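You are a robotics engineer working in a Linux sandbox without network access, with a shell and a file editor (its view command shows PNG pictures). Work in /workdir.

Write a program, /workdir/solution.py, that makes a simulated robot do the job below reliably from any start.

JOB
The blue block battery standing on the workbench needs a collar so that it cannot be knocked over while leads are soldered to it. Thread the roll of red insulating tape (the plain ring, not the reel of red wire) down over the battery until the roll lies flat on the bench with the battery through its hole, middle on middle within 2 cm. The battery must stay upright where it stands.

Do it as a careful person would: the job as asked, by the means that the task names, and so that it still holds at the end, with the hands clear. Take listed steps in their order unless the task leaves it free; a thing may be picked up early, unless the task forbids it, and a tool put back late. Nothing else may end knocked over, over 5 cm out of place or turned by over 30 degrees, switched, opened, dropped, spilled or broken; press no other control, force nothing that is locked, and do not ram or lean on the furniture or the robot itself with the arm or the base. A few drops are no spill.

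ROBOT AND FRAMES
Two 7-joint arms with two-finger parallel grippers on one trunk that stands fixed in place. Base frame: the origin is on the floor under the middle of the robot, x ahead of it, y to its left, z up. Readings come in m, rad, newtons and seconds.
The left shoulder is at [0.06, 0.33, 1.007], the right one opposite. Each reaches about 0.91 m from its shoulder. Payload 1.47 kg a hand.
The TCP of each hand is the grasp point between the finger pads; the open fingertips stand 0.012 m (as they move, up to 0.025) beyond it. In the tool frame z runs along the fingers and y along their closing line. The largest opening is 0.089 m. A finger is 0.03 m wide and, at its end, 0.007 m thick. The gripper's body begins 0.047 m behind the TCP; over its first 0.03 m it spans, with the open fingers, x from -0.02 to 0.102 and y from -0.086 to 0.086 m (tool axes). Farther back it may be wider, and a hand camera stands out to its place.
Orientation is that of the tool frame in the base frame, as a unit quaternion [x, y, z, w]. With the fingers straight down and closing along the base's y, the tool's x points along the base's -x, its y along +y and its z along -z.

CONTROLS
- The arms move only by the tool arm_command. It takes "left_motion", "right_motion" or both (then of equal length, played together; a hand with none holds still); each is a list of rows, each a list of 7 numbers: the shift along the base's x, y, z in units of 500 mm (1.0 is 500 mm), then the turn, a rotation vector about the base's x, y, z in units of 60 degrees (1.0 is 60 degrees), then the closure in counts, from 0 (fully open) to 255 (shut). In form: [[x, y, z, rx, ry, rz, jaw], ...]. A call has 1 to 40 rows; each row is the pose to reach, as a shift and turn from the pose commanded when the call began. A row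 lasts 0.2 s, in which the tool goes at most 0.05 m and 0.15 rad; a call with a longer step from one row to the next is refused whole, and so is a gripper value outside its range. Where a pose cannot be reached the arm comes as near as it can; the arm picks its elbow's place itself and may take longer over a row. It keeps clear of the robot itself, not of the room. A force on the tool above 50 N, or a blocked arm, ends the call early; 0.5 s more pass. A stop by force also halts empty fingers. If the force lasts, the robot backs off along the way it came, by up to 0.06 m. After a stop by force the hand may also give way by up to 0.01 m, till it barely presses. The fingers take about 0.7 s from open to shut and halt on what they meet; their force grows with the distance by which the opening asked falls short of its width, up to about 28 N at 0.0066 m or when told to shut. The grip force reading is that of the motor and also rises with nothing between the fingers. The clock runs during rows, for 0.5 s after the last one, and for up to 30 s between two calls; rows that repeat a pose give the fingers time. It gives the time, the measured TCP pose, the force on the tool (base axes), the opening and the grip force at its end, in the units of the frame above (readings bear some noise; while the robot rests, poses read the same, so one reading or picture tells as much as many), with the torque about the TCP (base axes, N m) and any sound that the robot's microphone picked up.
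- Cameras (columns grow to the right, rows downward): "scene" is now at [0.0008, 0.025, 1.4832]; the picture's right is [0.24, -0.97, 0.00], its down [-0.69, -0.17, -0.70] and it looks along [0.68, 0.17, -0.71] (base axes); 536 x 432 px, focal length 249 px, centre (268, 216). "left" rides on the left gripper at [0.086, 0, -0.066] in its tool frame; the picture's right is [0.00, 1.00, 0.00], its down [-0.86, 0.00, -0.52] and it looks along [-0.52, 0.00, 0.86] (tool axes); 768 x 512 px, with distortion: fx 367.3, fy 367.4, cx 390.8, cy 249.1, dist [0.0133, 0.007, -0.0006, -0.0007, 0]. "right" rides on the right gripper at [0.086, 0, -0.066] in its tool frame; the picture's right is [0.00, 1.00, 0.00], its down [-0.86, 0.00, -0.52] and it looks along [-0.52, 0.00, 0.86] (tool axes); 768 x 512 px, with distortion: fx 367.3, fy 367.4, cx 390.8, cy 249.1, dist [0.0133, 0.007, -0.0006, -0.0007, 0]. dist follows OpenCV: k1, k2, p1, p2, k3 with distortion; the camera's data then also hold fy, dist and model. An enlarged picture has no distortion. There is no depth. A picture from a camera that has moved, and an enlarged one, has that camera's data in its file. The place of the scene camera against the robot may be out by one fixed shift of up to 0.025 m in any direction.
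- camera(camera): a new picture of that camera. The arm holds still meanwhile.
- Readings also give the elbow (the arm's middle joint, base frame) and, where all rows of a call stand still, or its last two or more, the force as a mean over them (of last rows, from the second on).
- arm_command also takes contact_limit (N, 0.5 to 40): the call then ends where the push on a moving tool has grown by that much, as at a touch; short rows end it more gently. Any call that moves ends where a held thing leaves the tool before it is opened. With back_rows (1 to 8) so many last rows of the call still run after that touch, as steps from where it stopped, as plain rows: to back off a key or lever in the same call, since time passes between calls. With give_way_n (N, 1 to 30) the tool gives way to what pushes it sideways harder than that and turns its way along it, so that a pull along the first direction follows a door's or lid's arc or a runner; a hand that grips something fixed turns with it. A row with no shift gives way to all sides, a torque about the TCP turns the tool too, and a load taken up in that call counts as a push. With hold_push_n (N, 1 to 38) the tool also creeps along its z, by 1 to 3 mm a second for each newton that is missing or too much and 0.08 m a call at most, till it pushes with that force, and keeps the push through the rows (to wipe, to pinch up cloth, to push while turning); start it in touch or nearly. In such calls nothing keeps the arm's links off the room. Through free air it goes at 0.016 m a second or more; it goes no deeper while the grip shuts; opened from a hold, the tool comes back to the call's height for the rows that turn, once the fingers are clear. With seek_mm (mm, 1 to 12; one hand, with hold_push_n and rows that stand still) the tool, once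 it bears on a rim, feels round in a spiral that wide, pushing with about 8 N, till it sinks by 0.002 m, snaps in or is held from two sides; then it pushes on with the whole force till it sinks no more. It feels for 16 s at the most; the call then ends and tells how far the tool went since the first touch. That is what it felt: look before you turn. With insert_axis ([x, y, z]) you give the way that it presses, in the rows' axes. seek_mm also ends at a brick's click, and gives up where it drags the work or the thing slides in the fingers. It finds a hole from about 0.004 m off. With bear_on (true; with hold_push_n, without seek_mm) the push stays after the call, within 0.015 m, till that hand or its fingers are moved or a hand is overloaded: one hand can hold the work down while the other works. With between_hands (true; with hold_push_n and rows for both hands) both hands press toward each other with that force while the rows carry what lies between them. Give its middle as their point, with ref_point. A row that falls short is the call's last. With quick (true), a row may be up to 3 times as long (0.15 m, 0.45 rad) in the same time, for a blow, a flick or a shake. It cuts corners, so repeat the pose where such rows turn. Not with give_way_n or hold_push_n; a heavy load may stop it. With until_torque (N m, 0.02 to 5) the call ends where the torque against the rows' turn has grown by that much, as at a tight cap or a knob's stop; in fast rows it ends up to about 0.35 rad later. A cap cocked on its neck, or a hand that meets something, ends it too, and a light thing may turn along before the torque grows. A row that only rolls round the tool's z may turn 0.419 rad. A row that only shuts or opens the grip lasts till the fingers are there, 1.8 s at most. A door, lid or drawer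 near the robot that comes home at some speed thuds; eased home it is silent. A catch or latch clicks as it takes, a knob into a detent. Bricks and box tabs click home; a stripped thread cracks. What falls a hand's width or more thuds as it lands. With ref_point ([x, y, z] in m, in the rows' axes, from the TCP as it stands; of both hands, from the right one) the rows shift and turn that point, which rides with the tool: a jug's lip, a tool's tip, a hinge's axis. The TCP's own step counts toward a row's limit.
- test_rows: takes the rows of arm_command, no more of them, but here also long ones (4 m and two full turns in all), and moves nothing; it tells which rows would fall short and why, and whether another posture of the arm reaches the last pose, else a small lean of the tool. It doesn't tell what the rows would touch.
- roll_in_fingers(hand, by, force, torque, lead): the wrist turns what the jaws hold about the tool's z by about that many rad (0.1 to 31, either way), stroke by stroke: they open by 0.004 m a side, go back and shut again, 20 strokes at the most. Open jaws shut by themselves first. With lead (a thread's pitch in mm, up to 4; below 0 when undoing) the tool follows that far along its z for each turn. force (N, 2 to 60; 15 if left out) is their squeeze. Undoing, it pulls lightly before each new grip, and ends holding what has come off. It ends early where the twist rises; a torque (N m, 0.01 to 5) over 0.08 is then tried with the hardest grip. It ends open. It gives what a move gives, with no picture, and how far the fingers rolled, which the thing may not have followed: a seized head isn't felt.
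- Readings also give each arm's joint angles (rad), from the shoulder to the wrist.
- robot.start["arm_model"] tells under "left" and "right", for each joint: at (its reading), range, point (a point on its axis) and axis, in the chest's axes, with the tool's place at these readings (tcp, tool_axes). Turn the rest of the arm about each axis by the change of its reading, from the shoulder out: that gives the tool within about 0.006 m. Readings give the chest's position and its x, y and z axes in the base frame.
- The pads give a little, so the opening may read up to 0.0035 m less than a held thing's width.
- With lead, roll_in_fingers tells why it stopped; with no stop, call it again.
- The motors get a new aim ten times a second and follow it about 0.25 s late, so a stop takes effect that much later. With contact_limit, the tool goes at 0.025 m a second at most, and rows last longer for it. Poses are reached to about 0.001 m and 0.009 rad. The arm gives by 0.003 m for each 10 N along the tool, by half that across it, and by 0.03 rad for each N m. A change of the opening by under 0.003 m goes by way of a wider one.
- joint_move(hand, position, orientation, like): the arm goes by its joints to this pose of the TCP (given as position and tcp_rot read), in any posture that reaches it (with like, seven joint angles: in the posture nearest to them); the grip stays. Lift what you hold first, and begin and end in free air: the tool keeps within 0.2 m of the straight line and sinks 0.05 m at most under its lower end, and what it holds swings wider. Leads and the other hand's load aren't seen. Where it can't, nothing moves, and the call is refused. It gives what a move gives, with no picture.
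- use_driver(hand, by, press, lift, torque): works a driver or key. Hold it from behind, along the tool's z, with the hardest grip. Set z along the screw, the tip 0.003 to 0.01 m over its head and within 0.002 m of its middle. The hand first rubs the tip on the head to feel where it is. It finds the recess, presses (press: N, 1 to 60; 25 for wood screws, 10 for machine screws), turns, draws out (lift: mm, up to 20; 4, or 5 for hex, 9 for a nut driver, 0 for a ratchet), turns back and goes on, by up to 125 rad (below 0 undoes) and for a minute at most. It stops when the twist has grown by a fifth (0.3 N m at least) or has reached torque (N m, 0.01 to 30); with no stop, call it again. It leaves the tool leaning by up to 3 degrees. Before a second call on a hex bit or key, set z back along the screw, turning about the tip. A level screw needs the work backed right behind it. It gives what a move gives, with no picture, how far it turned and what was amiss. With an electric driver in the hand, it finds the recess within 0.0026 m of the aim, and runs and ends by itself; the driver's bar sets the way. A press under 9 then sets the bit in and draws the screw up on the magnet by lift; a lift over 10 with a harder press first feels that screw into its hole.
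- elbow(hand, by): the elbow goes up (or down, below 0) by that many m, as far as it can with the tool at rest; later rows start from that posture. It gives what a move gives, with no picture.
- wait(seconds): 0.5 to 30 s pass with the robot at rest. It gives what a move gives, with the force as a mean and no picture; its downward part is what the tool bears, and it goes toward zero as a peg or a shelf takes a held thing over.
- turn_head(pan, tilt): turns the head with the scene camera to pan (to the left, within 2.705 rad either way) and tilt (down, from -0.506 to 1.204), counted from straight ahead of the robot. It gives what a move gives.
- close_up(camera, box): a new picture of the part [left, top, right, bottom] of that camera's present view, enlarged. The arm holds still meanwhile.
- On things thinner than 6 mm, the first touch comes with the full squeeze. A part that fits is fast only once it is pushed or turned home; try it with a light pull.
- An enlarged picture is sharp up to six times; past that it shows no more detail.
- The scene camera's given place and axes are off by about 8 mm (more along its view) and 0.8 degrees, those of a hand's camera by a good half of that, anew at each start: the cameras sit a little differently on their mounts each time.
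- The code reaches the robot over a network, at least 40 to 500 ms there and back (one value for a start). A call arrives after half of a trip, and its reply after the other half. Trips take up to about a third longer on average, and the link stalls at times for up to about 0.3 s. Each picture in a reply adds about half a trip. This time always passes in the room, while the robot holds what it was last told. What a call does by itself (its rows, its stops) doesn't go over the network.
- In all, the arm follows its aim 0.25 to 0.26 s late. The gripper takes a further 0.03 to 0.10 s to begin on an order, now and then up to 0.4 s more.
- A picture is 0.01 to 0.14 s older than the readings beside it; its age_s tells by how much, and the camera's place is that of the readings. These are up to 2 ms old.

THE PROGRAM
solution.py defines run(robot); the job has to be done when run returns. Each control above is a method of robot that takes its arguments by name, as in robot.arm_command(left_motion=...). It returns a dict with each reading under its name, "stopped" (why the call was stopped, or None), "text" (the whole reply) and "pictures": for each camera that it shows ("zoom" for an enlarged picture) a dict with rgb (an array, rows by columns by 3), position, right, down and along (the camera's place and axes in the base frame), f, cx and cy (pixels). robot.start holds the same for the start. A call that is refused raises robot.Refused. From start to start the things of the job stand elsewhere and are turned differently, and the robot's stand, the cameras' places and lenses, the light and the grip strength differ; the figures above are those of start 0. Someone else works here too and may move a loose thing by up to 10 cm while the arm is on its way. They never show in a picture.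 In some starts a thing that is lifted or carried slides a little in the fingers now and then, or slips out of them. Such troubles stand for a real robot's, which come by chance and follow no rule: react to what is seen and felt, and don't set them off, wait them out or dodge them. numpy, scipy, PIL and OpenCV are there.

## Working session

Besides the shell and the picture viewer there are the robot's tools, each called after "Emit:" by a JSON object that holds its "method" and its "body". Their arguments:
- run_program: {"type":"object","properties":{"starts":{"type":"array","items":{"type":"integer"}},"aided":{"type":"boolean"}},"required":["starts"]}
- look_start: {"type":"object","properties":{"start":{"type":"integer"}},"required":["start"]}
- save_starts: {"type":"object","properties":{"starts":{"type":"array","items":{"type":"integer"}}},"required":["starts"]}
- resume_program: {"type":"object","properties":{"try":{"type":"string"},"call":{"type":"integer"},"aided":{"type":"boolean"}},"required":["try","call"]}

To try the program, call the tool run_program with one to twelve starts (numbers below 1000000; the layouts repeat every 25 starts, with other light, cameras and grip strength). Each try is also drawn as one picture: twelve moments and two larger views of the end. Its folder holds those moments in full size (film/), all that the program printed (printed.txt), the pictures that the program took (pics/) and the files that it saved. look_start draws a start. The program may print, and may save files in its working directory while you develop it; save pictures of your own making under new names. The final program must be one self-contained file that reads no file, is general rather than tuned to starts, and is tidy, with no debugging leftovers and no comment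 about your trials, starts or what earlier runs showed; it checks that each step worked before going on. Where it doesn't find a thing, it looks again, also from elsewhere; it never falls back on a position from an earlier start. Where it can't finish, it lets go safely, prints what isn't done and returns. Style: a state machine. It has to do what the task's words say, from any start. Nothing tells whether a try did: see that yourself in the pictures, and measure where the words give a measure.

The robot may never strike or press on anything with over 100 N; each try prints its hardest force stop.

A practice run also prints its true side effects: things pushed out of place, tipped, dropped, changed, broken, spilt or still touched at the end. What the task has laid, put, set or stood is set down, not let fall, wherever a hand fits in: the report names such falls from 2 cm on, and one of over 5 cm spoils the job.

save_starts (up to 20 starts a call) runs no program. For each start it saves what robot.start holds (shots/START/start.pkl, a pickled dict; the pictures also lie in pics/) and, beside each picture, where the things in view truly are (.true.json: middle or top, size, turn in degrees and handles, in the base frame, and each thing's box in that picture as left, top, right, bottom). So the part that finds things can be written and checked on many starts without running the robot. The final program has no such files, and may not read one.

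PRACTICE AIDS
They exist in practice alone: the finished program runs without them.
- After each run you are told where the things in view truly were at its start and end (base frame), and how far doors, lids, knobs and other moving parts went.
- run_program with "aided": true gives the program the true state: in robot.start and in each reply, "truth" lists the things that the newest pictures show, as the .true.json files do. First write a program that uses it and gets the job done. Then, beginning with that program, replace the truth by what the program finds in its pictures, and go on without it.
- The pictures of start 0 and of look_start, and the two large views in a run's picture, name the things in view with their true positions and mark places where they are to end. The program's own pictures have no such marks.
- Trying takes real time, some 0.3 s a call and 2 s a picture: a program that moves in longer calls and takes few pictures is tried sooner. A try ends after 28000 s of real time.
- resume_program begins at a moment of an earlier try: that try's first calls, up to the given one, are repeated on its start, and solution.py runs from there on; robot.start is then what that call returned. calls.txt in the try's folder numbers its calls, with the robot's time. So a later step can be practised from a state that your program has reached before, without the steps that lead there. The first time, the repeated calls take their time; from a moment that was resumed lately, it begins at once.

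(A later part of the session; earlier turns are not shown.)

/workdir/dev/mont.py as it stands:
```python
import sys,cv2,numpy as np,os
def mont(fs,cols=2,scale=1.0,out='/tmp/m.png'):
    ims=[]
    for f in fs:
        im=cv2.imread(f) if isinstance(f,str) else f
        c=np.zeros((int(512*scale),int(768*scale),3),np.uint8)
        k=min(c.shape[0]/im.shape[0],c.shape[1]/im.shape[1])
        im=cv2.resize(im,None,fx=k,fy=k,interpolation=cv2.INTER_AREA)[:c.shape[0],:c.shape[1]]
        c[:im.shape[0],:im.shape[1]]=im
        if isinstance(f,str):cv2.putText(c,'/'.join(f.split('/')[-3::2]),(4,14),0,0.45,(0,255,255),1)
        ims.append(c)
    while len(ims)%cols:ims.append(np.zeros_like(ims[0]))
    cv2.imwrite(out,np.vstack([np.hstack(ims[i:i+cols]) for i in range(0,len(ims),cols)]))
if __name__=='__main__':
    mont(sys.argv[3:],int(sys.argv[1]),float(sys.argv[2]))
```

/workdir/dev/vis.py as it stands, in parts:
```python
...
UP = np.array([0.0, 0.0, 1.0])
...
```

View /tmp/m.png

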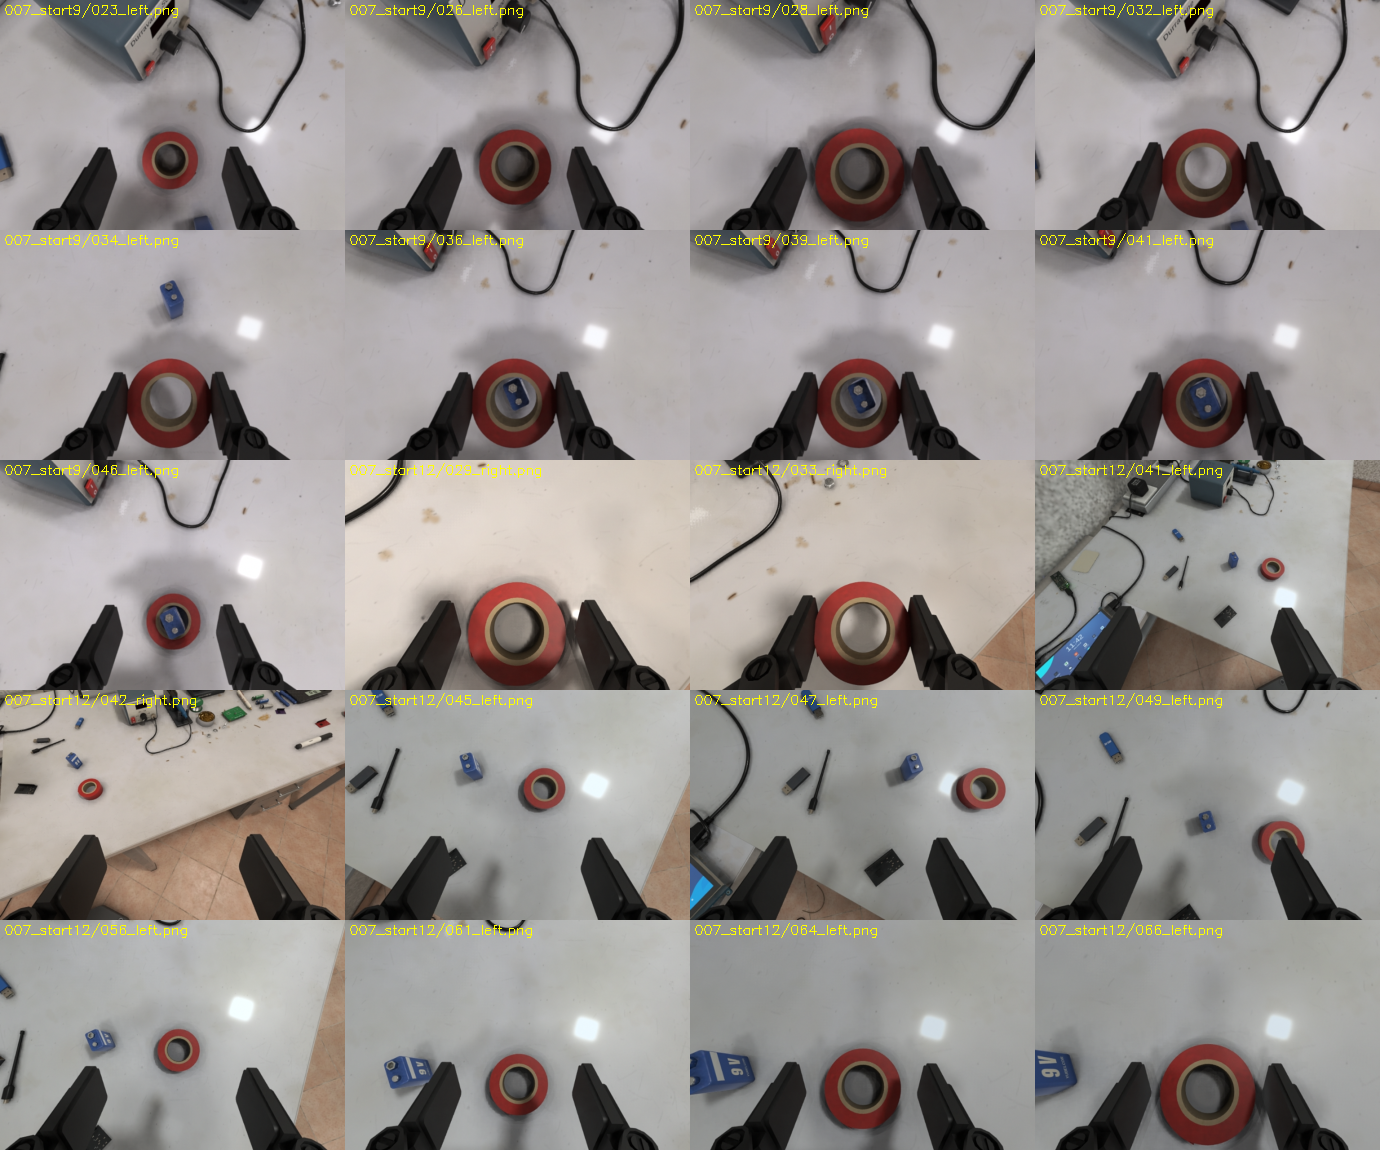

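Emit:
{"method": "run_program", "body": {"starts": [25,26,27,28,29,30,31,32,33,34,35,36]}}

```text
start 25: the program ran to its end; ended at 51 s after 43 calls; force stops 0; side effects: none; picture: runs/008_start25/film.png
truly, at the start (base frame, m): insulating tape middle [0.76, -0.125, 0.809], turned 166.0 degrees; white workbench top top [1.16, -0.155, 0.8], turned -45.0 degrees; block battery middle [0.771, -0.027, 0.824], turned 0.0 degrees; black spare board middle [0.559, 0.212, 0.804], turned -71.0 degrees
truly, at the end (base frame, m): insulating tape middle [0.772, -0.027, 0.809], turned 179.0 degrees; white workbench top top [1.16, -0.155, 0.8], turned -45.0 degrees; block battery middle [0.771, -0.027, 0.824], turned 0.0 degrees; black spare board middle [0.559, 0.212, 0.804], turned -71.0 degrees; stub aerial middle [0.717, 0.269, 0.804], turned 59.0 degrees; usb extender middle [0.728, 0.306, 0.804], turned 28.0 degrees; touch lead micro plug middle [0.674, 0.464, 0.807], turned 32.0 degrees; touch display middle [0.608, 0.526, 0.808], turned 32.0 degrees; large video plug middle [0.695, 0.466, 0.806], turned 32.0 degrees; touch lead middle [0.68, 0.519, 0.805]
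truly, parts that move: heat dial turns from -125 (shut) to 125 (open) degrees: -125 at the start, -125 to -125 on the way, -125 at the end; soldering station switch turns from -10 (shut) to 10 (open) degrees: -10 at the start, -10 to -10 on the way, -10 at the end
survey
inspect_battery
inspect_roll
plan
  pick: right hand, heading 16, tilt 45 degrees, 35 mm of room
  thread: right hand, heading 23, tilt 45 degrees, 23 mm of room
approach
grip
carry
align
  0.5 mm off
thread
release
  middles 0.7 mm apart, the roll 0.3 mm over the bench
finish
Done: the roll of tape lies flat on the bench round the upright battery.

start 26: the program ran to its end; ended at 84 s after 65 calls; force stops 0; side effects: none; picture: runs/008_start26/film.png
truly, at the start (base frame, m): insulating tape middle [0.66, -0.035, 0.809], turned -35.0 degrees; white workbench top top [1.16, -0.156, 0.8], turned -45.0 degrees; block battery middle [0.733, 0.127, 0.824], turned 0.0 degrees; black spare board middle [0.559, 0.212, 0.804], turned -71.0 degrees; stub aerial middle [0.717, 0.269, 0.804], turned 59.0 degrees; usb extender middle [0.728, 0.306, 0.804], turned 28.0 degrees; touch lead micro plug middle [0.674, 0.464, 0.807], turned 32.0 degrees
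truly, at the end (base frame, m): insulating tape middle [0.733, 0.128, 0.809], turned -22.0 degrees; white workbench top top [1.16, -0.156, 0.8], turned -45.0 degrees; block battery middle [0.733, 0.127, 0.824], turned 0.0 degrees; black spare board middle [0.559, 0.212, 0.804], turned -71.0 degrees; stub aerial middle [0.717, 0.269, 0.804], turned 59.0 degrees; usb extender middle [0.728, 0.306, 0.804], turned 28.0 degrees; touch lead micro plug middle [0.674, 0.464, 0.807], turned 32.0 degrees; touch display middle [0.608, 0.526, 0.808], turned 32.0 degrees; large video plug middle [0.696, 0.465, 0.806], turned 32.0 degrees; touch lead middle [0.68, 0.519, 0.805]
truly, parts that move: soldering station switch turns from -10 (shut) to 10 (open) degrees: -10 at the start, -10 to -10 on the way, -10 at the end; heat dial turns from -125 (shut) to 125 (open) degrees: -125 at the start, -125 to -125 on the way, -125 at the end
survey
inspect_battery
inspect_roll
plan
  pick: left hand, heading -31, tilt 45 degrees, 74 mm of room
  thread: left hand, heading -17, tilt 45 degrees, 36 mm of room
approach
  trouble: the roll is no longer where it lay
recover
survey
inspect_battery
inspect_roll
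plan
  pick: right hand, heading 31, tilt 45 degrees, 29 mm of room
  thread: right hand, heading 34, tilt 45 degrees, 78 mm of room
approach
grip
carry
align
  0.5 mm off
thread
release
  middles 0.7 mm apart, the roll 1.0 mm over the bench
finish
Done: the roll of tape lies flat on the bench round the upright battery.

start 27: the program ran to its end; ended at 54 s after 41 calls; force stops 0; side effects: none; picture: runs/008_start27/film.png
truly, at the start (base frame, m): insulating tape middle [0.602, 0.111, 0.809], turned -91.0 degrees; white workbench top top [1.089, -0.155, 0.8], turned -45.0 degrees; block battery middle [0.72, 0.149, 0.824], turned 0.0 degrees; black spare board middle [0.488, 0.212, 0.804], turned -71.0 degrees; stub aerial middle [0.647, 0.269, 0.804], turned 59.0 degrees; usb extender middle [0.657, 0.306, 0.804], turned 28.0 degrees; touch lead micro plug middle [0.603, 0.464, 0.807], turned 32.0 degrees; touch display middle [0.537, 0.526, 0.808], turned 32.0 degrees; large video plug middle [0.625, 0.465, 0.806], turned 32.0 degrees; touch lead middle [0.609, 0.519, 0.805]; cable label middle [0.451, 0.63, 0.807], turned 26.0 degrees; usb card reader middle [0.546, 0.636, 0.819], turned 47.0 degrees; video lead middle [0.645, 0.49, 0.747]; gps usb plug middle [0.388, 0.659, 0.804], turned 154.0 degrees; small video plug middle [0.474, 0.658, 0.811], turned -43.0 degrees; drive lead middle [0.624, 0.581, 0.803]
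truly, at the end (base frame, m): insulating tape middle [0.72, 0.149, 0.809], turned -94.0 degrees; white workbench top top [1.089, -0.155, 0.8], turned -45.0 degrees; block battery middle [0.72, 0.149, 0.824], turned 0.0 degrees; black spare board middle [0.488, 0.212, 0.804], turned -71.0 degrees; stub aerial middle [0.647, 0.269, 0.804], turned 59.0 degrees; usb extender middle [0.657, 0.306, 0.804], turned 28.0 degrees; large video plug middle [0.625, 0.465, 0.806], turned 32.0 degrees; touch display middle [0.537, 0.526, 0.808], turned 32.0 degrees; touch lead middle [0.609, 0.519, 0.805]; blue memory stick middle [0.78, 0.245, 0.804], turned 105.0 degrees; video lead middle [0.645, 0.49, 0.747]
truly, parts that move: soldering station switch turns from -10 (shut) to 10 (open) degrees: -10 at the start, -10 to -10 on the way, -10 at the end; heat dial turns from -125 (shut) to 125 (open) degrees: -125 at the start, -125 to -125 on the way, -125 at the end
survey
inspect_battery
inspect_roll
plan
  pick: right hand, heading 39, tilt 45 degrees, 54 mm of room
  thread: right hand, heading 36, tilt 45 degrees, 53 mm of room
approach
grip
carry
align
  0.2 mm off
thread
release
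  middles 0.4 mm apart, the roll -0.3 mm over the bench
finish
Done: the roll of tape lies flat on the bench round the upright battery.

start 28: the program ran to its end; ended at 52 s after 45 calls; force stops 0; side effects: none; picture: runs/008_start28/film.png
truly, at the start (base frame, m): insulating tape middle [0.58, 0.082, 0.809], turned -161.0 degrees; white workbench top top [1.124, -0.12, 0.8], turned -45.0 degrees; block battery middle [0.695, 0.158, 0.824], turned 0.0 degrees; black spare board middle [0.523, 0.248, 0.804], turned -71.0 degrees; stub aerial middle [0.682, 0.304, 0.804], turned 59.0 degrees
truly, at the end (base frame, m): insulating tape middle [0.696, 0.159, 0.809], turned -159.0 degrees; white workbench top top [1.124, -0.12, 0.8], turned -45.0 degrees; block battery middle [0.695, 0.158, 0.824], turned 0.0 degrees; black spare board middle [0.523, 0.248, 0.804], turned -71.0 degrees; stub aerial middle [0.682, 0.304, 0.804], turned 59.0 degrees; usb extender middle [0.692, 0.342, 0.804], turned 28.0 degrees; touch lead micro plug middle [0.639, 0.499, 0.807], turned 32.0 degrees; large video plug middle [0.66, 0.501, 0.806], turned 32.0 degrees; touch display middle [0.572, 0.562, 0.808], turned 32.0 degrees; touch lead middle [0.644, 0.555, 0.805]; blue memory stick middle [0.815, 0.28, 0.804], turned 105.0 degrees
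truly, parts that move: soldering station switch turns from -10 (shut) to 10 (open) degrees: -10 at the start, -10 to -10 on the way, -10 at the end; heat dial turns from -125 (shut) to 125 (open) degrees: -125 at the start, -125 to -125 on the way, -125 at the end
survey
inspect_battery
inspect_roll
plan
  pick: right hand, heading 38, tilt 45 degrees, 69 mm of room
  thread: right hand, heading 37, tilt 45 degrees, 100 mm of room
approach
grip
carry
align
  0.6 mm off
thread
release
  middles 1.2 mm apart, the roll 0.2 mm over the bench
finish
Done: the roll of tape lies flat on the bench round the upright battery.

start 29: the program ran to its end; ended at 137 s after 105 calls; force stops 0; side effects: none; picture: runs/008_start29/film.png
truly, at the start (base frame, m): insulating tape middle [0.839, -0.229, 0.809], turned -137.0 degrees; white workbench top top [1.124, -0.12, 0.8], turned -45.0 degrees; block battery middle [0.837, 0.077, 0.824], turned 0.0 degrees; black spare board middle [0.523, 0.248, 0.804], turned -71.0 degrees; stub aerial middle [0.682, 0.304, 0.804], turned 59.0 degrees; usb extender middle [0.692, 0.342, 0.804], turned 28.0 degrees
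truly, at the end (base frame, m): insulating tape middle [0.839, 0.076, 0.809], turned -92.0 degrees; white workbench top top [1.124, -0.12, 0.8], turned -45.0 degrees; block battery middle [0.837, 0.077, 0.824], turned 0.0 degrees; black spare board middle [0.523, 0.248, 0.804], turned -71.0 degrees; stub aerial middle [0.682, 0.304, 0.804], turned 59.0 degrees; usb extender middle [0.692, 0.342, 0.804], turned 28.0 degrees; large video plug middle [0.66, 0.501, 0.806], turned 32.0 degrees; touch display middle [0.572, 0.562, 0.808], turned 32.0 degrees; blue memory stick middle [0.815, 0.28, 0.804], turned 105.0 degrees
truly, parts that move: soldering station switch turns from -10 (shut) to 10 (open) degrees: -10 at the start, -10 to -10 on the way, -10 at the end; heat dial turns from -125 (shut) to 125 (open) degrees: -125 at the start, -125 to -125 on the way, -125 at the end; bottom left small parts cabinet drawer slides from 0 (shut) to 125 (open) mm: 0 at the start, 0 to 0 on the way, 0 at the end
survey
inspect_battery
inspect_roll
plan
  pick: right hand, heading 7, tilt 50 degrees, 61 mm of room
  thread: right hand, heading 28, tilt 50 degrees, 19 mm of room
approach
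grip
carry
  trouble: the roll slipped out of the fingers
recover
survey
inspect_battery
inspect_roll
plan
  pick: right hand, heading 14, tilt 50 degrees, 45 mm of room
  thread: right hand, heading 28, tilt 50 degrees, 18 mm of room
approach
grip
carry
  trouble: the roll slipped out of the fingers
recover
survey
inspect_battery
inspect_roll
plan
  pick: left hand, heading -24, tilt 45 degrees, 25 mm of room
  thread: left hand, heading -3, tilt 45 degrees, 19 mm of room
approach
grip
carry
align
  0.7 mm off
thread
release
  middles 1.2 mm apart, the roll -1.2 mm over the bench
finish
Done: the roll of tape lies flat on the bench round the upright battery.

start 30: the program ran to its end; ended at 91 s after 71 calls; force stops 0; side effects: none; picture: runs/008_start30/film.png
truly, at the start (base frame, m): insulating tape middle [0.537, -0.126, 0.809], turned -68.0 degrees; white workbench top top [1.089, -0.155, 0.8], turned -45.0 degrees; block battery middle [0.737, 0.041, 0.824], turned 0.0 degrees; black spare board middle [0.488, 0.212, 0.804], turned -71.0 degrees; stub aerial middle [0.647, 0.269, 0.804], turned 59.0 degrees; usb extender middle [0.657, 0.306, 0.804], turned 28.0 degrees; touch lead micro plug middle [0.603, 0.464, 0.807], turned 32.0 degrees; large video plug middle [0.625, 0.465, 0.806], turned 32.0 degrees; touch display middle [0.537, 0.526, 0.808], turned 32.0 degrees; blue memory stick middle [0.78, 0.245, 0.804], turned 105.0 degrees
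truly, at the end (base frame, m): insulating tape middle [0.738, 0.042, 0.809], turned -47.0 degrees; white workbench top top [1.089, -0.155, 0.8], turned -45.0 degrees; block battery middle [0.737, 0.041, 0.824], turned 0.0 degrees; black spare board middle [0.488, 0.212, 0.804], turned -71.0 degrees; stub aerial middle [0.647, 0.269, 0.804], turned 59.0 degrees; usb extender middle [0.657, 0.306, 0.804], turned 28.0 degrees; large video plug middle [0.625, 0.465, 0.806], turned 32.0 degrees; touch display middle [0.537, 0.526, 0.808], turned 32.0 degrees; touch lead middle [0.609, 0.519, 0.805]; blue memory stick middle [0.78, 0.245, 0.804], turned 105.0 degrees; video lead middle [0.645, 0.49, 0.747]
truly, parts that move: soldering station switch turns from -10 (shut) to 10 (open) degrees: -10 at the start, -10 to -10 on the way, -10 at the end; heat dial turns from -125 (shut) to 125 (open) degrees: -125 at the start, -125 to -125 on the way, -125 at the end
survey
inspect_battery
inspect_roll
plan
  pick: left hand, heading -49, tilt 45 degrees, 26 mm of room
  thread: left hand, heading -23, tilt 45 degrees, 47 mm of room
approach
grip
carry
  trouble: the roll slipped out of the fingers
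recover
survey
inspect_battery
inspect_roll
plan
  pick: right hand, heading 35, tilt 45 degrees, 67 mm of room
  thread: right hand, heading 29, tilt 45 degrees, 33 mm of room
approach
grip
carry
align
  0.8 mm off
thread
release
  middles 0.9 mm apart, the roll 0.7 mm over the bench
finish
Done: the roll of tape lies flat on the bench round the upright battery.

start 31: the program ran to its end; ended at 50 s after 41 calls; force stops 0; side effects: none; picture: runs/008_start31/film.png
truly, at the start (base frame, m): insulating tape middle [0.851, -0.212, 0.809], turned 77.0 degrees; white workbench top top [1.195, -0.12, 0.8], turned -45.0 degrees; block battery middle [0.735, 0.08, 0.824], turned 0.0 degrees; black spare board middle [0.594, 0.248, 0.804], turned -71.0 degrees
truly, at the end (base frame, m): insulating tape middle [0.735, 0.08, 0.809], turned 104.0 degrees; white workbench top top [1.195, -0.12, 0.8], turned -45.0 degrees; block battery middle [0.735, 0.08, 0.824], turned 0.0 degrees; black spare board middle [0.594, 0.248, 0.804], turned -71.0 degrees; stub aerial middle [0.753, 0.304, 0.804], turned 59.0 degrees; usb extender middle [0.763, 0.342, 0.804], turned 28.0 degrees; touch lead micro plug middle [0.709, 0.499, 0.807], turned 32.0 degrees; touch display middle [0.643, 0.562, 0.808], turned 32.0 degrees; large video plug middle [0.731, 0.501, 0.806], turned 32.0 degrees
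truly, parts that move: soldering station switch turns from -10 (shut) to 10 (open) degrees: -10 at the start, -10 to -10 on the way, -10 at the end; heat dial turns from -125 (shut) to 125 (open) degrees: -125 at the start, -125 to -125 on the way, -125 at the end
survey
inspect_battery
inspect_roll
plan
  pick: right hand, heading 8, tilt 45 degrees, 79 mm of room
  thread: right hand, heading 31, tilt 45 degrees, 100 mm of room
approach
grip
carry
align
  0.8 mm off
thread
release
  middles 0.8 mm apart, the roll 0.7 mm over the bench
finish
Done: the roll of tape lies flat on the bench round the upright battery.

start 32: the program ran to its end; ended at 114 s after 88 calls; force stops 0; side effects: none; picture: runs/008_start32/film.png
truly, at the start (base frame, m): insulating tape middle [0.824, -0.026, 0.809], turned -154.0 degrees; white workbench top top [1.16, -0.226, 0.8], turned -45.0 degrees; block battery middle [0.675, 0.06, 0.824], turned 0.0 degrees; black spare board middle [0.559, 0.142, 0.804], turned -71.0 degrees; stub aerial middle [0.717, 0.198, 0.804], turned 59.0 degrees; usb extender middle [0.728, 0.235, 0.804], turned 28.0 degrees; touch lead micro plug middle [0.674, 0.393, 0.807], turned 32.0 degrees; touch display middle [0.608, 0.456, 0.808], turned 32.0 degrees; large video plug middle [0.695, 0.395, 0.806], turned 32.0 degrees; touch lead middle [0.68, 0.449, 0.805]
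truly, at the end (base frame, m): insulating tape middle [0.676, 0.059, 0.809], turned -159.0 degrees; white workbench top top [1.16, -0.226, 0.8], turned -45.0 degrees; block battery middle [0.674, 0.059, 0.824], turned 0.0 degrees; black spare board middle [0.559, 0.142, 0.804], turned -71.0 degrees; touch display middle [0.608, 0.456, 0.808], turned 32.0 degrees; touch lead micro plug middle [0.674, 0.393, 0.807], turned 32.0 degrees; stub aerial middle [0.717, 0.198, 0.804], turned 59.0 degrees; large video plug middle [0.695, 0.395, 0.806], turned 32.0 degrees; usb extender middle [0.728, 0.235, 0.804], turned 28.0 degrees; touch lead middle [0.68, 0.449, 0.805]; cable label middle [0.522, 0.559, 0.807], turned 26.0 degrees; usb card reader middle [0.617, 0.565, 0.819], turned 47.0 degrees; drive lead middle [0.695, 0.511, 0.803]; gps usb plug middle [0.459, 0.588, 0.804], turned 154.0 degrees
truly, parts that move: soldering station switch turns from -10 (shut) to 10 (open) degrees: -10 at the start, -10 to -10 on the way, -10 at the end; heat dial turns from -125 (shut) to 125 (open) degrees: -125 at the start, -125 to -125 on the way, -125 at the end
survey
inspect_battery
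inspect_roll
plan
  pick: right hand, heading 22, tilt 45 degrees, 27 mm of room
  thread: right hand, heading 32, tilt 45 degrees, 52 mm of room
approach
  trouble: the roll is no longer where it lay
recover
survey
inspect_battery
inspect_roll
plan
  pick: left hand, heading -24, tilt 45 degrees, 18 mm of room
  thread: left hand, heading -24, tilt 45 degrees, 41 mm of room
approach
  trouble: the fingers met something on the way down to the roll
recover
survey
inspect_battery
inspect_roll
plan
  pick: left hand, heading -24, tilt 45 degrees, 18 mm of room
  thread: left hand, heading -24, tilt 45 degrees, 41 mm of room
approach
grip
carry
align
  0.6 mm off
thread
release
  middles 1.4 mm apart, the roll 0.1 mm over the bench
finish
Done: the roll of tape lies flat on the bench round the upright battery.

start 33: the program ran to its end; ended at 60 s after 41 calls; force stops 0; side effects: none; picture: runs/008_start33/film.png
truly, at the start (base frame, m): insulating tape middle [0.636, -0.01, 0.809], turned -125.0 degrees; white workbench top top [1.23, -0.155, 0.8], turned -45.0 degrees; block battery middle [0.73, 0.233, 0.824], turned 0.0 degrees; black spare board middle [0.629, 0.212, 0.804], turned -71.0 degrees; stub aerial middle [0.788, 0.269, 0.804], turned 59.0 degrees
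truly, at the end (base frame, m): insulating tape middle [0.731, 0.233, 0.809], turned -58.0 degrees; white workbench top top [1.23, -0.155, 0.8], turned -45.0 degrees; block battery middle [0.73, 0.233, 0.824], turned 0.0 degrees; black spare board middle [0.629, 0.212, 0.804], turned -71.0 degrees; stub aerial middle [0.788, 0.269, 0.804], turned 59.0 degrees; touch display middle [0.678, 0.526, 0.808], turned 32.0 degrees; usb extender middle [0.798, 0.306, 0.804], turned 28.0 degrees; touch lead micro plug middle [0.745, 0.464, 0.807], turned 32.0 degrees; large video plug middle [0.766, 0.466, 0.806], turned 32.0 degrees
truly, parts that move: soldering station switch turns from -10 (shut) to 10 (open) degrees: -10 at the start, -10 to -10 on the way, -10 at the end; heat dial turns from -125 (shut) to 125 (open) degrees: -125 at the start, -125 to -125 on the way, -125 at the end
survey
inspect_battery
inspect_roll
plan
  pick: left hand, heading -31, tilt 45 degrees, 45 mm of room
  thread: left hand, heading 37, tilt 45 degrees, 24 mm of room
approach
grip
carry
align
  0.6 mm off
thread
release
  middles 0.5 mm apart, the roll 0.4 mm over the bench
finish
Done: the roll of tape lies flat on the bench round the upright battery.

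start 34: the program ran to its end; ended at 152 s after 99 calls; force stops 0; side effects: none; picture: runs/008_start34/film.png
truly, at the start (base frame, m): insulating tape middle [0.811, 0.048, 0.809], turned -38.0 degrees; white workbench top top [1.16, -0.155, 0.8], turned -45.0 degrees; block battery middle [0.727, 0.026, 0.824], turned 0.0 degrees; black spare board middle [0.559, 0.212, 0.804], turned -71.0 degrees
truly, at the end (base frame, m): insulating tape middle [0.727, 0.025, 0.809], turned -42.0 degrees; white workbench top top [1.16, -0.155, 0.8], turned -45.0 degrees; block battery middle [0.727, 0.026, 0.824], turned 0.0 degrees; black spare board middle [0.559, 0.212, 0.804], turned -71.0 degrees; stub aerial middle [0.717, 0.269, 0.804], turned 59.0 degrees; usb extender middle [0.728, 0.306, 0.804], turned 28.0 degrees; touch lead micro plug middle [0.674, 0.464, 0.807], turned 32.0 degrees; touch display middle [0.608, 0.526, 0.808], turned 32.0 degrees; large video plug middle [0.695, 0.466, 0.806], turned 32.0 degrees; touch lead middle [0.68, 0.519, 0.805]
truly, parts that move: soldering station switch turns from -10 (shut) to 10 (open) degrees: -10 at the start, -10 to -10 on the way, -10 at the end; heat dial turns from -125 (shut) to 125 (open) degrees: -125 at the start, -125 to -125 on the way, -125 at the end
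survey
inspect_battery
inspect_roll
plan
  pick: left hand, heading -6, tilt 40 degrees, 18 mm of room
  thread: left hand, heading -24, tilt 40 degrees, 100 mm of room
approach
  trouble: the roll is no longer where it lay
recover
survey
inspect_battery
inspect_roll
plan
  pick: left hand, heading -24, tilt 20 degrees, 35 mm of room
  thread: left hand, heading -24, tilt 45 degrees, 100 mm of room
approach
grip
set_aside
recover
survey
inspect_battery
inspect_roll
plan
  pick: left hand, heading -34, tilt 45 degrees, 24 mm of room
  thread: left hand, heading -24, tilt 45 degrees, 100 mm of room
approach
grip
carry
align
  0.2 mm off
thread
release
  middles 0.6 mm apart, the roll -0.0 mm over the bench
finish
Done: the roll of tape lies flat on the bench round the upright battery.

start 35: the program ran to its end; ended at 63 s after 41 calls; force stops 0; side effects: none; picture: runs/008_start35/film.png
truly, at the start (base frame, m): insulating tape middle [0.749, -0.052, 0.809], turned -95.0 degrees; white workbench top top [1.124, -0.191, 0.8], turned -45.0 degrees; block battery middle [0.755, 0.085, 0.824], turned 0.0 degrees; black spare board middle [0.523, 0.177, 0.804], turned -71.0 degrees; stub aerial middle [0.682, 0.233, 0.804], turned 59.0 degrees; usb extender middle [0.693, 0.271, 0.804], turned 28.0 degrees; touch lead micro plug middle [0.639, 0.428, 0.807], turned 32.0 degrees; large video plug middle [0.66, 0.43, 0.806], turned 32.0 degrees; touch display middle [0.572, 0.491, 0.808], turned 32.0 degrees
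truly, at the end (base frame, m): insulating tape middle [0.756, 0.085, 0.809], turned -85.0 degrees; white workbench top top [1.124, -0.191, 0.8], turned -45.0 degrees; block battery middle [0.755, 0.085, 0.824], turned 0.0 degrees; black spare board middle [0.523, 0.177, 0.804], turned -71.0 degrees; stub aerial middle [0.682, 0.233, 0.804], turned 59.0 degrees; usb extender middle [0.693, 0.271, 0.804], turned 28.0 degrees; touch display middle [0.572, 0.491, 0.808], turned 32.0 degrees; large video plug middle [0.66, 0.43, 0.806], turned 32.0 degrees; touch lead middle [0.644, 0.484, 0.805]; drive lead middle [0.66, 0.546, 0.803]; usb card reader middle [0.582, 0.6, 0.819], turned 47.0 degrees; cable label middle [0.487, 0.594, 0.807], turned 26.0 degrees; video lead middle [0.681, 0.454, 0.747]
truly, parts that move: soldering station switch turns from -10 (shut) to 10 (open) degrees: -10 at the start, -10 to -10 on the way, -10 at the end; heat dial turns from -125 (shut) to 125 (open) degrees: -125 at the start, -125 to -125 on the way, -125 at the end; bottom left small parts cabinet drawer slides from 0 (shut) to 125 (open) mm: 0 at the start, 0 to 0 on the way, 0 at the end
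survey
inspect_battery
inspect_roll
plan
  pick: left hand, heading -29, tilt 45 degrees, 27 mm of room
  thread: left hand, heading -19, tilt 45 degrees, 45 mm of room
approach
grip
carry
align
  0.3 mm off
thread
release
  middles 0.5 mm apart, the roll 0.0 mm over the bench
finish
Done: the roll of tape lies flat on the bench round the upright battery.

start 36: the program ran to its end; ended at 65 s after 41 calls; force stops 0; side effects: none; picture: runs/008_start36/film.png
truly, at the start (base frame, m): insulating tape middle [0.65, 0.0, 0.809], turned -78.0 degrees; white workbench top top [1.16, -0.155, 0.8], turned -45.0 degrees; block battery middle [0.61, 0.135, 0.824], turned 0.0 degrees; black spare board middle [0.559, 0.212, 0.804], turned -71.0 degrees
truly, at the end (base frame, m): insulating tape middle [0.611, 0.136, 0.809], turned -67.0 degrees; white workbench top top [1.16, -0.155, 0.8], turned -45.0 degrees; block battery middle [0.611, 0.136, 0.824], turned 0.0 degrees; black spare board middle [0.559, 0.212, 0.804], turned -71.0 degrees; stub aerial middle [0.717, 0.269, 0.804], turned 59.0 degrees; usb extender middle [0.728, 0.306, 0.804], turned 28.0 degrees; touch lead micro plug middle [0.674, 0.464, 0.807], turned 32.0 degrees; touch display middle [0.608, 0.526, 0.808], turned 32.0 degrees; large video plug middle [0.695, 0.466, 0.806], turned 32.0 degrees; touch lead middle [0.68, 0.519, 0.805]
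truly, parts that move: soldering station switch turns from -10 (shut) to 10 (open) degrees: -10 at the start, -10 to -10 on the way, -10 at the end; heat dial turns from -125 (shut) to 125 (open) degrees: -125 at the start, -125 to -125 on the way, -125 at the end
survey
inspect_battery
inspect_roll
plan
  pick: right hand, heading 29, tilt 45 degrees, 73 mm of room
  thread: right hand, heading 40, tilt 45 degrees, 20 mm of room
approach
grip
carry
align
  0.7 mm off
thread
release
  middles 1.0 mm apart, the roll -0.0 mm over the bench
finish
Done: the roll of tape lies flat on the bench round the upright battery.
```

```bash
cd /workdir && F=($(ls runs/008_start32/pics/*.png)); G=($(ls runs/008_start34/pics/*.png)); echo ${#F[@]} ${#G[@]}; python3 dev/mont.py 4 0.45 ${F[@]:11:2} ${F[@]:20:4} ${F[@]:30:4} ${G[@]:11:2} ${G[@]:20:8}; cat runs/008_start32/calls.txt | sed -n 38,52p
```

```text
40 43
38 46.6 s joint_move
39 46.8 s camera
40 48.5 s joint_move
41 50.2 s arm_command
42 51.9 s arm_command
43 52.0 s camera
44 54.8 s arm_command
45 55.0 s camera
46 58.3 s arm_command
47 60.6 s arm_command
48 62.2 s arm_command
49 64.6 s joint_move
50 64.8 s camera
51 65.1 s camera
52 67.5 s joint_move
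```

View /tmp/m.png

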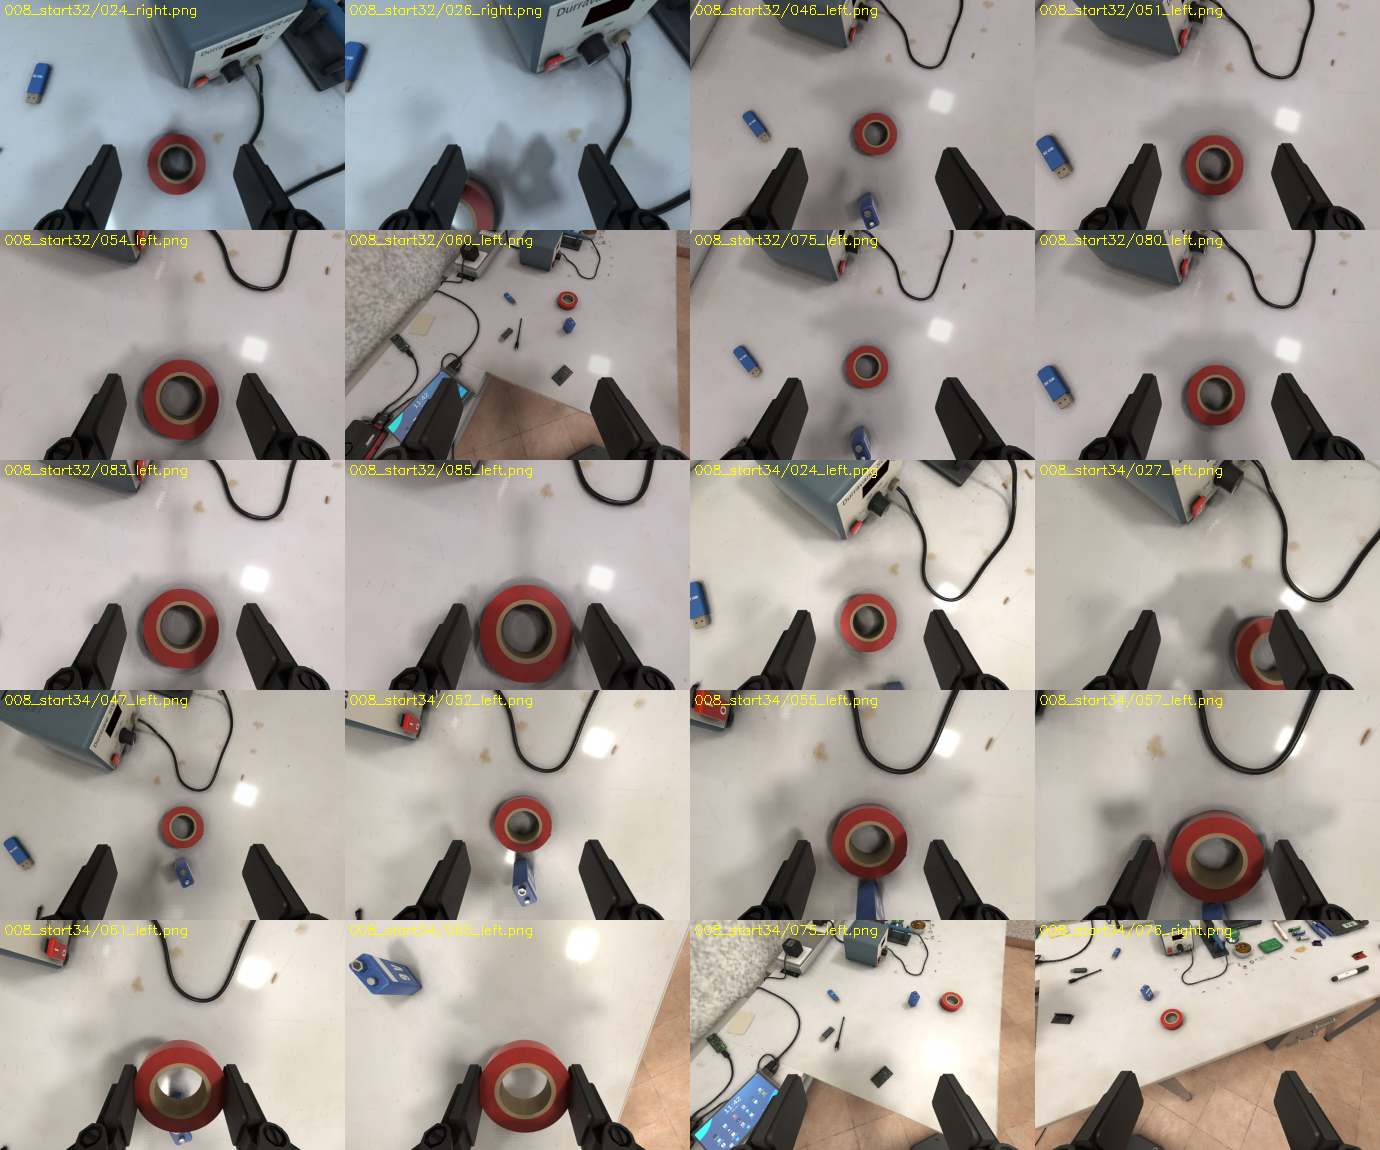

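```bash
cd /workdir && cp solution.py dev/main.py && cat > solution.py <<'EOF'
def run(robot):
    print(robot.start["text"][:1500])
    print(list(robot.start))
EOF
cat > dev/logtail.py <<'EOF'


class _Log:
    def __init__(self, robot):
        self._r = robot
        self.start, self.Refused = robot.start, robot.Refused
        self._f = open("log.txt", "w")
        self._n = 0

    def __getattr__(self, name):
        def call(**kw):
            self._n += 1
            r = getattr(self._r, name)(**kw)
            side = kw.get("hand") or kw.get("camera") or ("left" if "left_motion" in kw else "right")
            if name != "camera":
                rows = kw.get(side + "_motion")
                self._f.write(f"{self._n} {name} {side} t={r.get('time_s')} rows={len(rows) if rows else 0} lim={kw.get('contact_limit')} p={np.round(r[side+'_position'],4).tolist()} F={r[side+'_contact_force']} w={r[side+'_width']} g={r[side+'_gripper_force']} q={r[side+'_joint angles']} stop={r['stopped']}\n")
            else:
                self._f.write(f"{self._n} camera {side}\n")
            self._f.flush()
            return r
        return call


def run(robot):
    global print
    log = _Log(robot)
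    import builtins
    def print(*a):
        log._f.write("# " + " ".join(map(str, a)) + "\n")
        if not str(a[0]).isidentifier() and not str(a[0]).startswith(("  pick", "  thread")):
            builtins.print(*a)
    job = Job(log)
    if "hook" in globals():
        hook(job, log)
    job.run()
EOF
cat > dev/build.sh <<'EOF'
#!/bin/bash
# build.sh clean | log [hookfile]
cd /workdir
if [ "$1" = clean ]; then cp dev/main.py solution.py; else cat dev/main.py dev/logtail.py $2 > solution.py; fi
python3 -c "import solution"
EOF
chmod +x dev/build.sh
```

```text
(no output)
```

Emit:
{"method": "resume_program", "body": {"try": "008_start32", "call": 46}}

```text
start 32: the program ran to its end; ended at 58 s after 0 calls; force stops 0; side effects: block battery is still touched; picture: runs/009_start32/film.png
truly, at the start (base frame, m): insulating tape middle [0.824, -0.026, 0.809], turned -154.0 degrees; white workbench top top [1.16, -0.226, 0.8], turned -45.0 degrees; block battery middle [0.675, 0.06, 0.824], turned 0.0 degrees; black spare board middle [0.559, 0.142, 0.804], turned -71.0 degrees; stub aerial middle [0.717, 0.198, 0.804], turned 59.0 degrees; usb extender middle [0.728, 0.235, 0.804], turned 28.0 degrees; touch lead micro plug middle [0.674, 0.393, 0.807], turned 32.0 degrees; touch display middle [0.608, 0.456, 0.808], turned 32.0 degrees; large video plug middle [0.695, 0.395, 0.806], turned 32.0 degrees; touch lead middle [0.68, 0.449, 0.805]
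truly, at the end (base frame, m): insulating tape middle [0.765, 0.009, 0.809], turned -160.0 degrees; white workbench top top [1.16, -0.226, 0.8], turned -45.0 degrees; block battery middle [0.674, 0.06, 0.824], turned 0.0 degrees; soldering station switch middle [0.916, -0.019, 0.827], turned to -10.0 degrees (shut -10.0, open 10.0); heat dial middle [0.94, -0.049, 0.83], turned to -125.0 degrees (shut -125.0, open 125.0); blue memory stick middle [0.85, 0.174, 0.804], turned 105.0 degrees; stub aerial middle [0.717, 0.198, 0.804], turned 59.0 degrees; soldering iron cord middle [0.901, -0.153, 0.808]; usb extender middle [0.728, 0.235, 0.804], turned 28.0 degrees; soldering station middle [0.99, 0.0, 0.846], turned -45.0 degrees; black spare board middle [0.559, 0.142, 0.804], turned -71.0 degrees; soldering iron middle [1.05, -0.13, 0.838], turned 135.0 degrees; iron stand middle [1.058, -0.123, 0.827], turned -45.0 degrees; large nut middle [0.975, -0.284, 0.803], turned -45.0 degrees; computer mains adapter middle [1.046, 0.241, 0.849], turned -45.0 degrees; brass wool tip cleaner middle [1.043, -0.251, 0.814], turned -45.0 degrees
truly, parts that move: soldering station switch turns from -10 (shut) to 10 (open) degrees: -10 at the start, -10 to -10 on the way, -10 at the end; heat dial turns from -125 (shut) to 125 (open) degrees: -125 at the start, -125 to -125 on the way, -125 at the end
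time_s: 58.3
left_position: [0.7617, 0.0109, 0.8287]
left_tcp_rot: [0.904, -0.197, 0.37, 0.081]
left_contact_force: [-0.5, 0.4, -0.2]
left_torque: [0.02, -0.01, -0.04]
left_width: 0.079
left_gripper_force: 0.0
left_joint angles: [0.417, 0.871, 0.007, 1.543, -0.033, -0.047, 0.024]
left_elbow: [0.2958, 0.2253, 1.1537]
right_position: [0.5005, -0.2801, 1.1175]
right_tcp_rot: [0.858, 0.174, 0.474, -0.095]
right_contact_force: [-0.1, 0.4, 0.1]
right_torque: [0.0, 0.01, -0.01]
right_width: 0.0888
right_gripper_force: 0.0
right_joint angles: [0.344, -0.707, -0.223, 2.665, 0.527, 0.222, -0.761]
right_elbow: [-0.0789, -0.3883, 1.2643]
left joints allow a turn about the tool's z of: [4.014, -4.014]
chest position: [0.0002, 0.0001, 1.0072]
chest axes: [[1.0, 0.0, 0.0], [0.0, 1.0, 0.0], [0.0, 0.0, 1.0]]
head pan, tilt: [-0.211, 0.696]
stopped in row 10 (left hand): the force on the tool changed by as much as was asked; the commanded pose now lies on the row's line, as far along as the tool got
['stopped', 'text', 'time_s', 'left_position', 'left_tcp_rot', 'left_contact_force', 'left_torque', 'left_width', 'left_gripper_force', 'left_joint angles', 'left_elbow', 'right_position', 'right_tcp_rot', 'right_contact_force', 'right_torque', 'right_width', 'right_gripper_force', 'right_joint angles', 'right_elbow', "left joints allow a turn about the tool's z of", 'chest position', 'chest axes', 'head pan, tilt', 'stopped in row 10 (left hand)', 'pictures', 'arm_model']
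```

```bash
cd /workdir && cat > solution.py <<'EOF'
import numpy as np
from scipy.spatial.transform import Rotation
def tool_axes(heading, tilt):
    d=np.array([np.cos(heading),np.sin(heading),0]);UP=np.array([0,0,1.])
    x = d * np.cos(tilt) + UP * np.sin(tilt)
    z = d * np.sin(tilt) - UP * np.cos(tilt)
    return np.column_stack([x, np.cross(z, x), z])
def run(robot):
    a=tool_axes(np.radians(62),np.radians(110))
    for h,t,p in [(55,95,(0.55,-0.20,0.88)),(66,100,(0.6,-0.2,0.87))]:
        a=tool_axes(np.radians(h),np.radians(t-20))
        try:
            r=robot.joint_move(hand="right",position=list(p),orientation=Rotation.from_matrix(a).as_quat().tolist(),like=[0.4,0.1,0,2,0,0.1,0])
            print(r["right_position"],r["stopped"])
        except robot.Refused as e:
            print(e);continue
        pic=robot.camera(camera="right")["pictures"]["right"]
        loc=(np.array([0.69,0.05,0.86])-pic["position"])@np.array([pic["right"],pic["down"],pic["along"]]).T
        u,v=pic["cx"]+pic["f"]*loc[0]/loc[2],pic["cy"]+pic["f"]*loc[1]/loc[2]
        print(u,v)
        box=[int(max(0,u-150)),int(max(0,v-100)),int(min(767,u+150)),int(min(511,v+100))]
        robot.close_up(camera="right",box=box)
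EOF
```

```text
(no output)
```

Emit:
{"method": "resume_program", "body": {"try": "008_start32", "call": 46}}

```text
start 32: the program ran to its end; ended at 64 s after 6 calls; force stops 0; side effects: block battery is still touched; picture: runs/010_start32/film.png
truly, at the start (base frame, m): insulating tape middle [0.824, -0.026, 0.809], turned -154.0 degrees; white workbench top top [1.16, -0.226, 0.8], turned -45.0 degrees; block battery middle [0.675, 0.06, 0.824], turned 0.0 degrees; black spare board middle [0.559, 0.142, 0.804], turned -71.0 degrees; stub aerial middle [0.717, 0.198, 0.804], turned 59.0 degrees; usb extender middle [0.728, 0.235, 0.804], turned 28.0 degrees; touch lead micro plug middle [0.674, 0.393, 0.807], turned 32.0 degrees; touch display middle [0.608, 0.456, 0.808], turned 32.0 degrees; large video plug middle [0.695, 0.395, 0.806], turned 32.0 degrees; touch lead middle [0.68, 0.449, 0.805]
truly, at the end (base frame, m): insulating tape middle [0.765, 0.009, 0.809], turned -160.0 degrees; white workbench top top [1.16, -0.226, 0.8], turned -45.0 degrees; block battery middle [0.674, 0.06, 0.824], turned 0.0 degrees; soldering station switch middle [0.916, -0.019, 0.827], turned to -10.0 degrees (shut -10.0, open 10.0); heat dial middle [0.94, -0.049, 0.83], turned to -125.0 degrees (shut -125.0, open 125.0); blue memory stick middle [0.85, 0.174, 0.804], turned 105.0 degrees; stub aerial middle [0.717, 0.198, 0.804], turned 59.0 degrees; soldering iron cord middle [0.901, -0.153, 0.808]; soldering station middle [0.99, 0.0, 0.846], turned -45.0 degrees; black spare board middle [0.559, 0.142, 0.804], turned -71.0 degrees; soldering iron middle [1.05, -0.13, 0.838], turned 135.0 degrees; iron stand middle [1.058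, -0.123, 0.827], turned -45.0 degrees; computer mains adapter middle [1.046, 0.241, 0.849], turned -45.0 degrees; brass wool tip cleaner middle [1.043, -0.251, 0.814], turned -45.0 degrees; large video plug middle [0.695, 0.395, 0.806], turned 32.0 degrees; touch lead micro plug middle [0.674, 0.393, 0.807], turned 32.0 degrees
truly, parts that move: soldering station switch turns from -10 (shut) to 10 (open) degrees: -10 at the start, -10 to -10 on the way, -10 at the end; heat dial turns from -125 (shut) to 125 (open) degrees: -125 at the start, -125 to -125 on the way, -125 at the end
[0.5498, -0.1999, 0.8807] None
357.5527212680564 70.33617460264105
[0.6004, -0.1998, 0.8695] None
367.49812229062314 97.30938850463357
```

```bash
cd /workdir && ls runs/010_start32/pics | tail; F=($(ls runs/010_start32/pics/*.png | tail -4)); python3 dev/mont.py 2 0.9 ${F[@]}
```

```text
060_right.json
060_right.png
061_zoom.json
061_zoom.png
063_right.json
063_right.png
064_zoom.json
064_zoom.png
```

View /tmp/m.png

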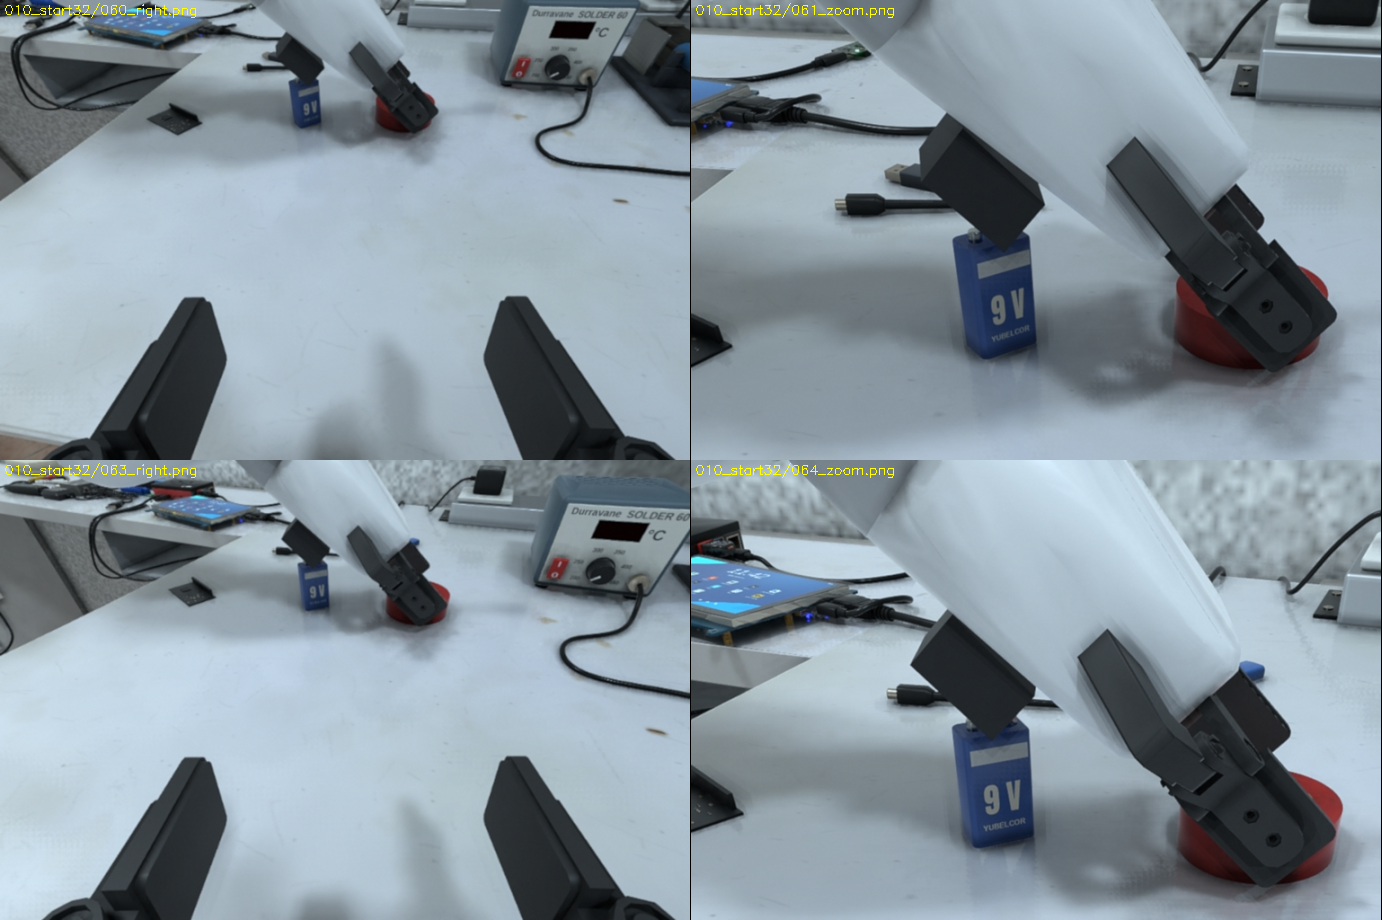

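```bash
cd /workdir && cat > solution.py <<'EOF'
import numpy as np
from scipy.spatial.transform import Rotation
def tool_axes(heading, tilt):
    d=np.array([np.cos(heading),np.sin(heading),0]);UP=np.array([0,0,1.])
    x = d * np.cos(tilt) + UP * np.sin(tilt)
    z = d * np.sin(tilt) - UP * np.cos(tilt)
    return np.column_stack([x, np.cross(z, x), z])
def run(robot):
    robot.arm_command(left_motion=[[0,0,0.04*k,0,0,0,29] for k in range(1,9)])
    def jm(hand,p,a):
        try:
            r=robot.joint_move(hand=hand,position=list(p),orientation=Rotation.from_matrix(a).as_quat().tolist(),like=[0.4,0.1,0,2,0,0.1,0])
            print(hand,r[hand+"_position"],r[hand+"_tcp_rot"],r["stopped"])
        except robot.Refused as e:
            print(e)
    a=tool_axes(np.radians(-24),np.radians(45))
    jm("left",(0.70,0.05,1.0),a)
    jm("right",(0.52,-0.17,1.03),tool_axes(np.radians(66),np.radians(115)))
    robot.camera(camera="right")
    for roll in (90,45,-45):
        jm("left",(0.70,0.05,1.0),a@Rotation.from_rotvec([0,0,np.radians(roll)]).as_matrix())
        robot.camera(camera="right")
EOF
```

```text
(no output)
```

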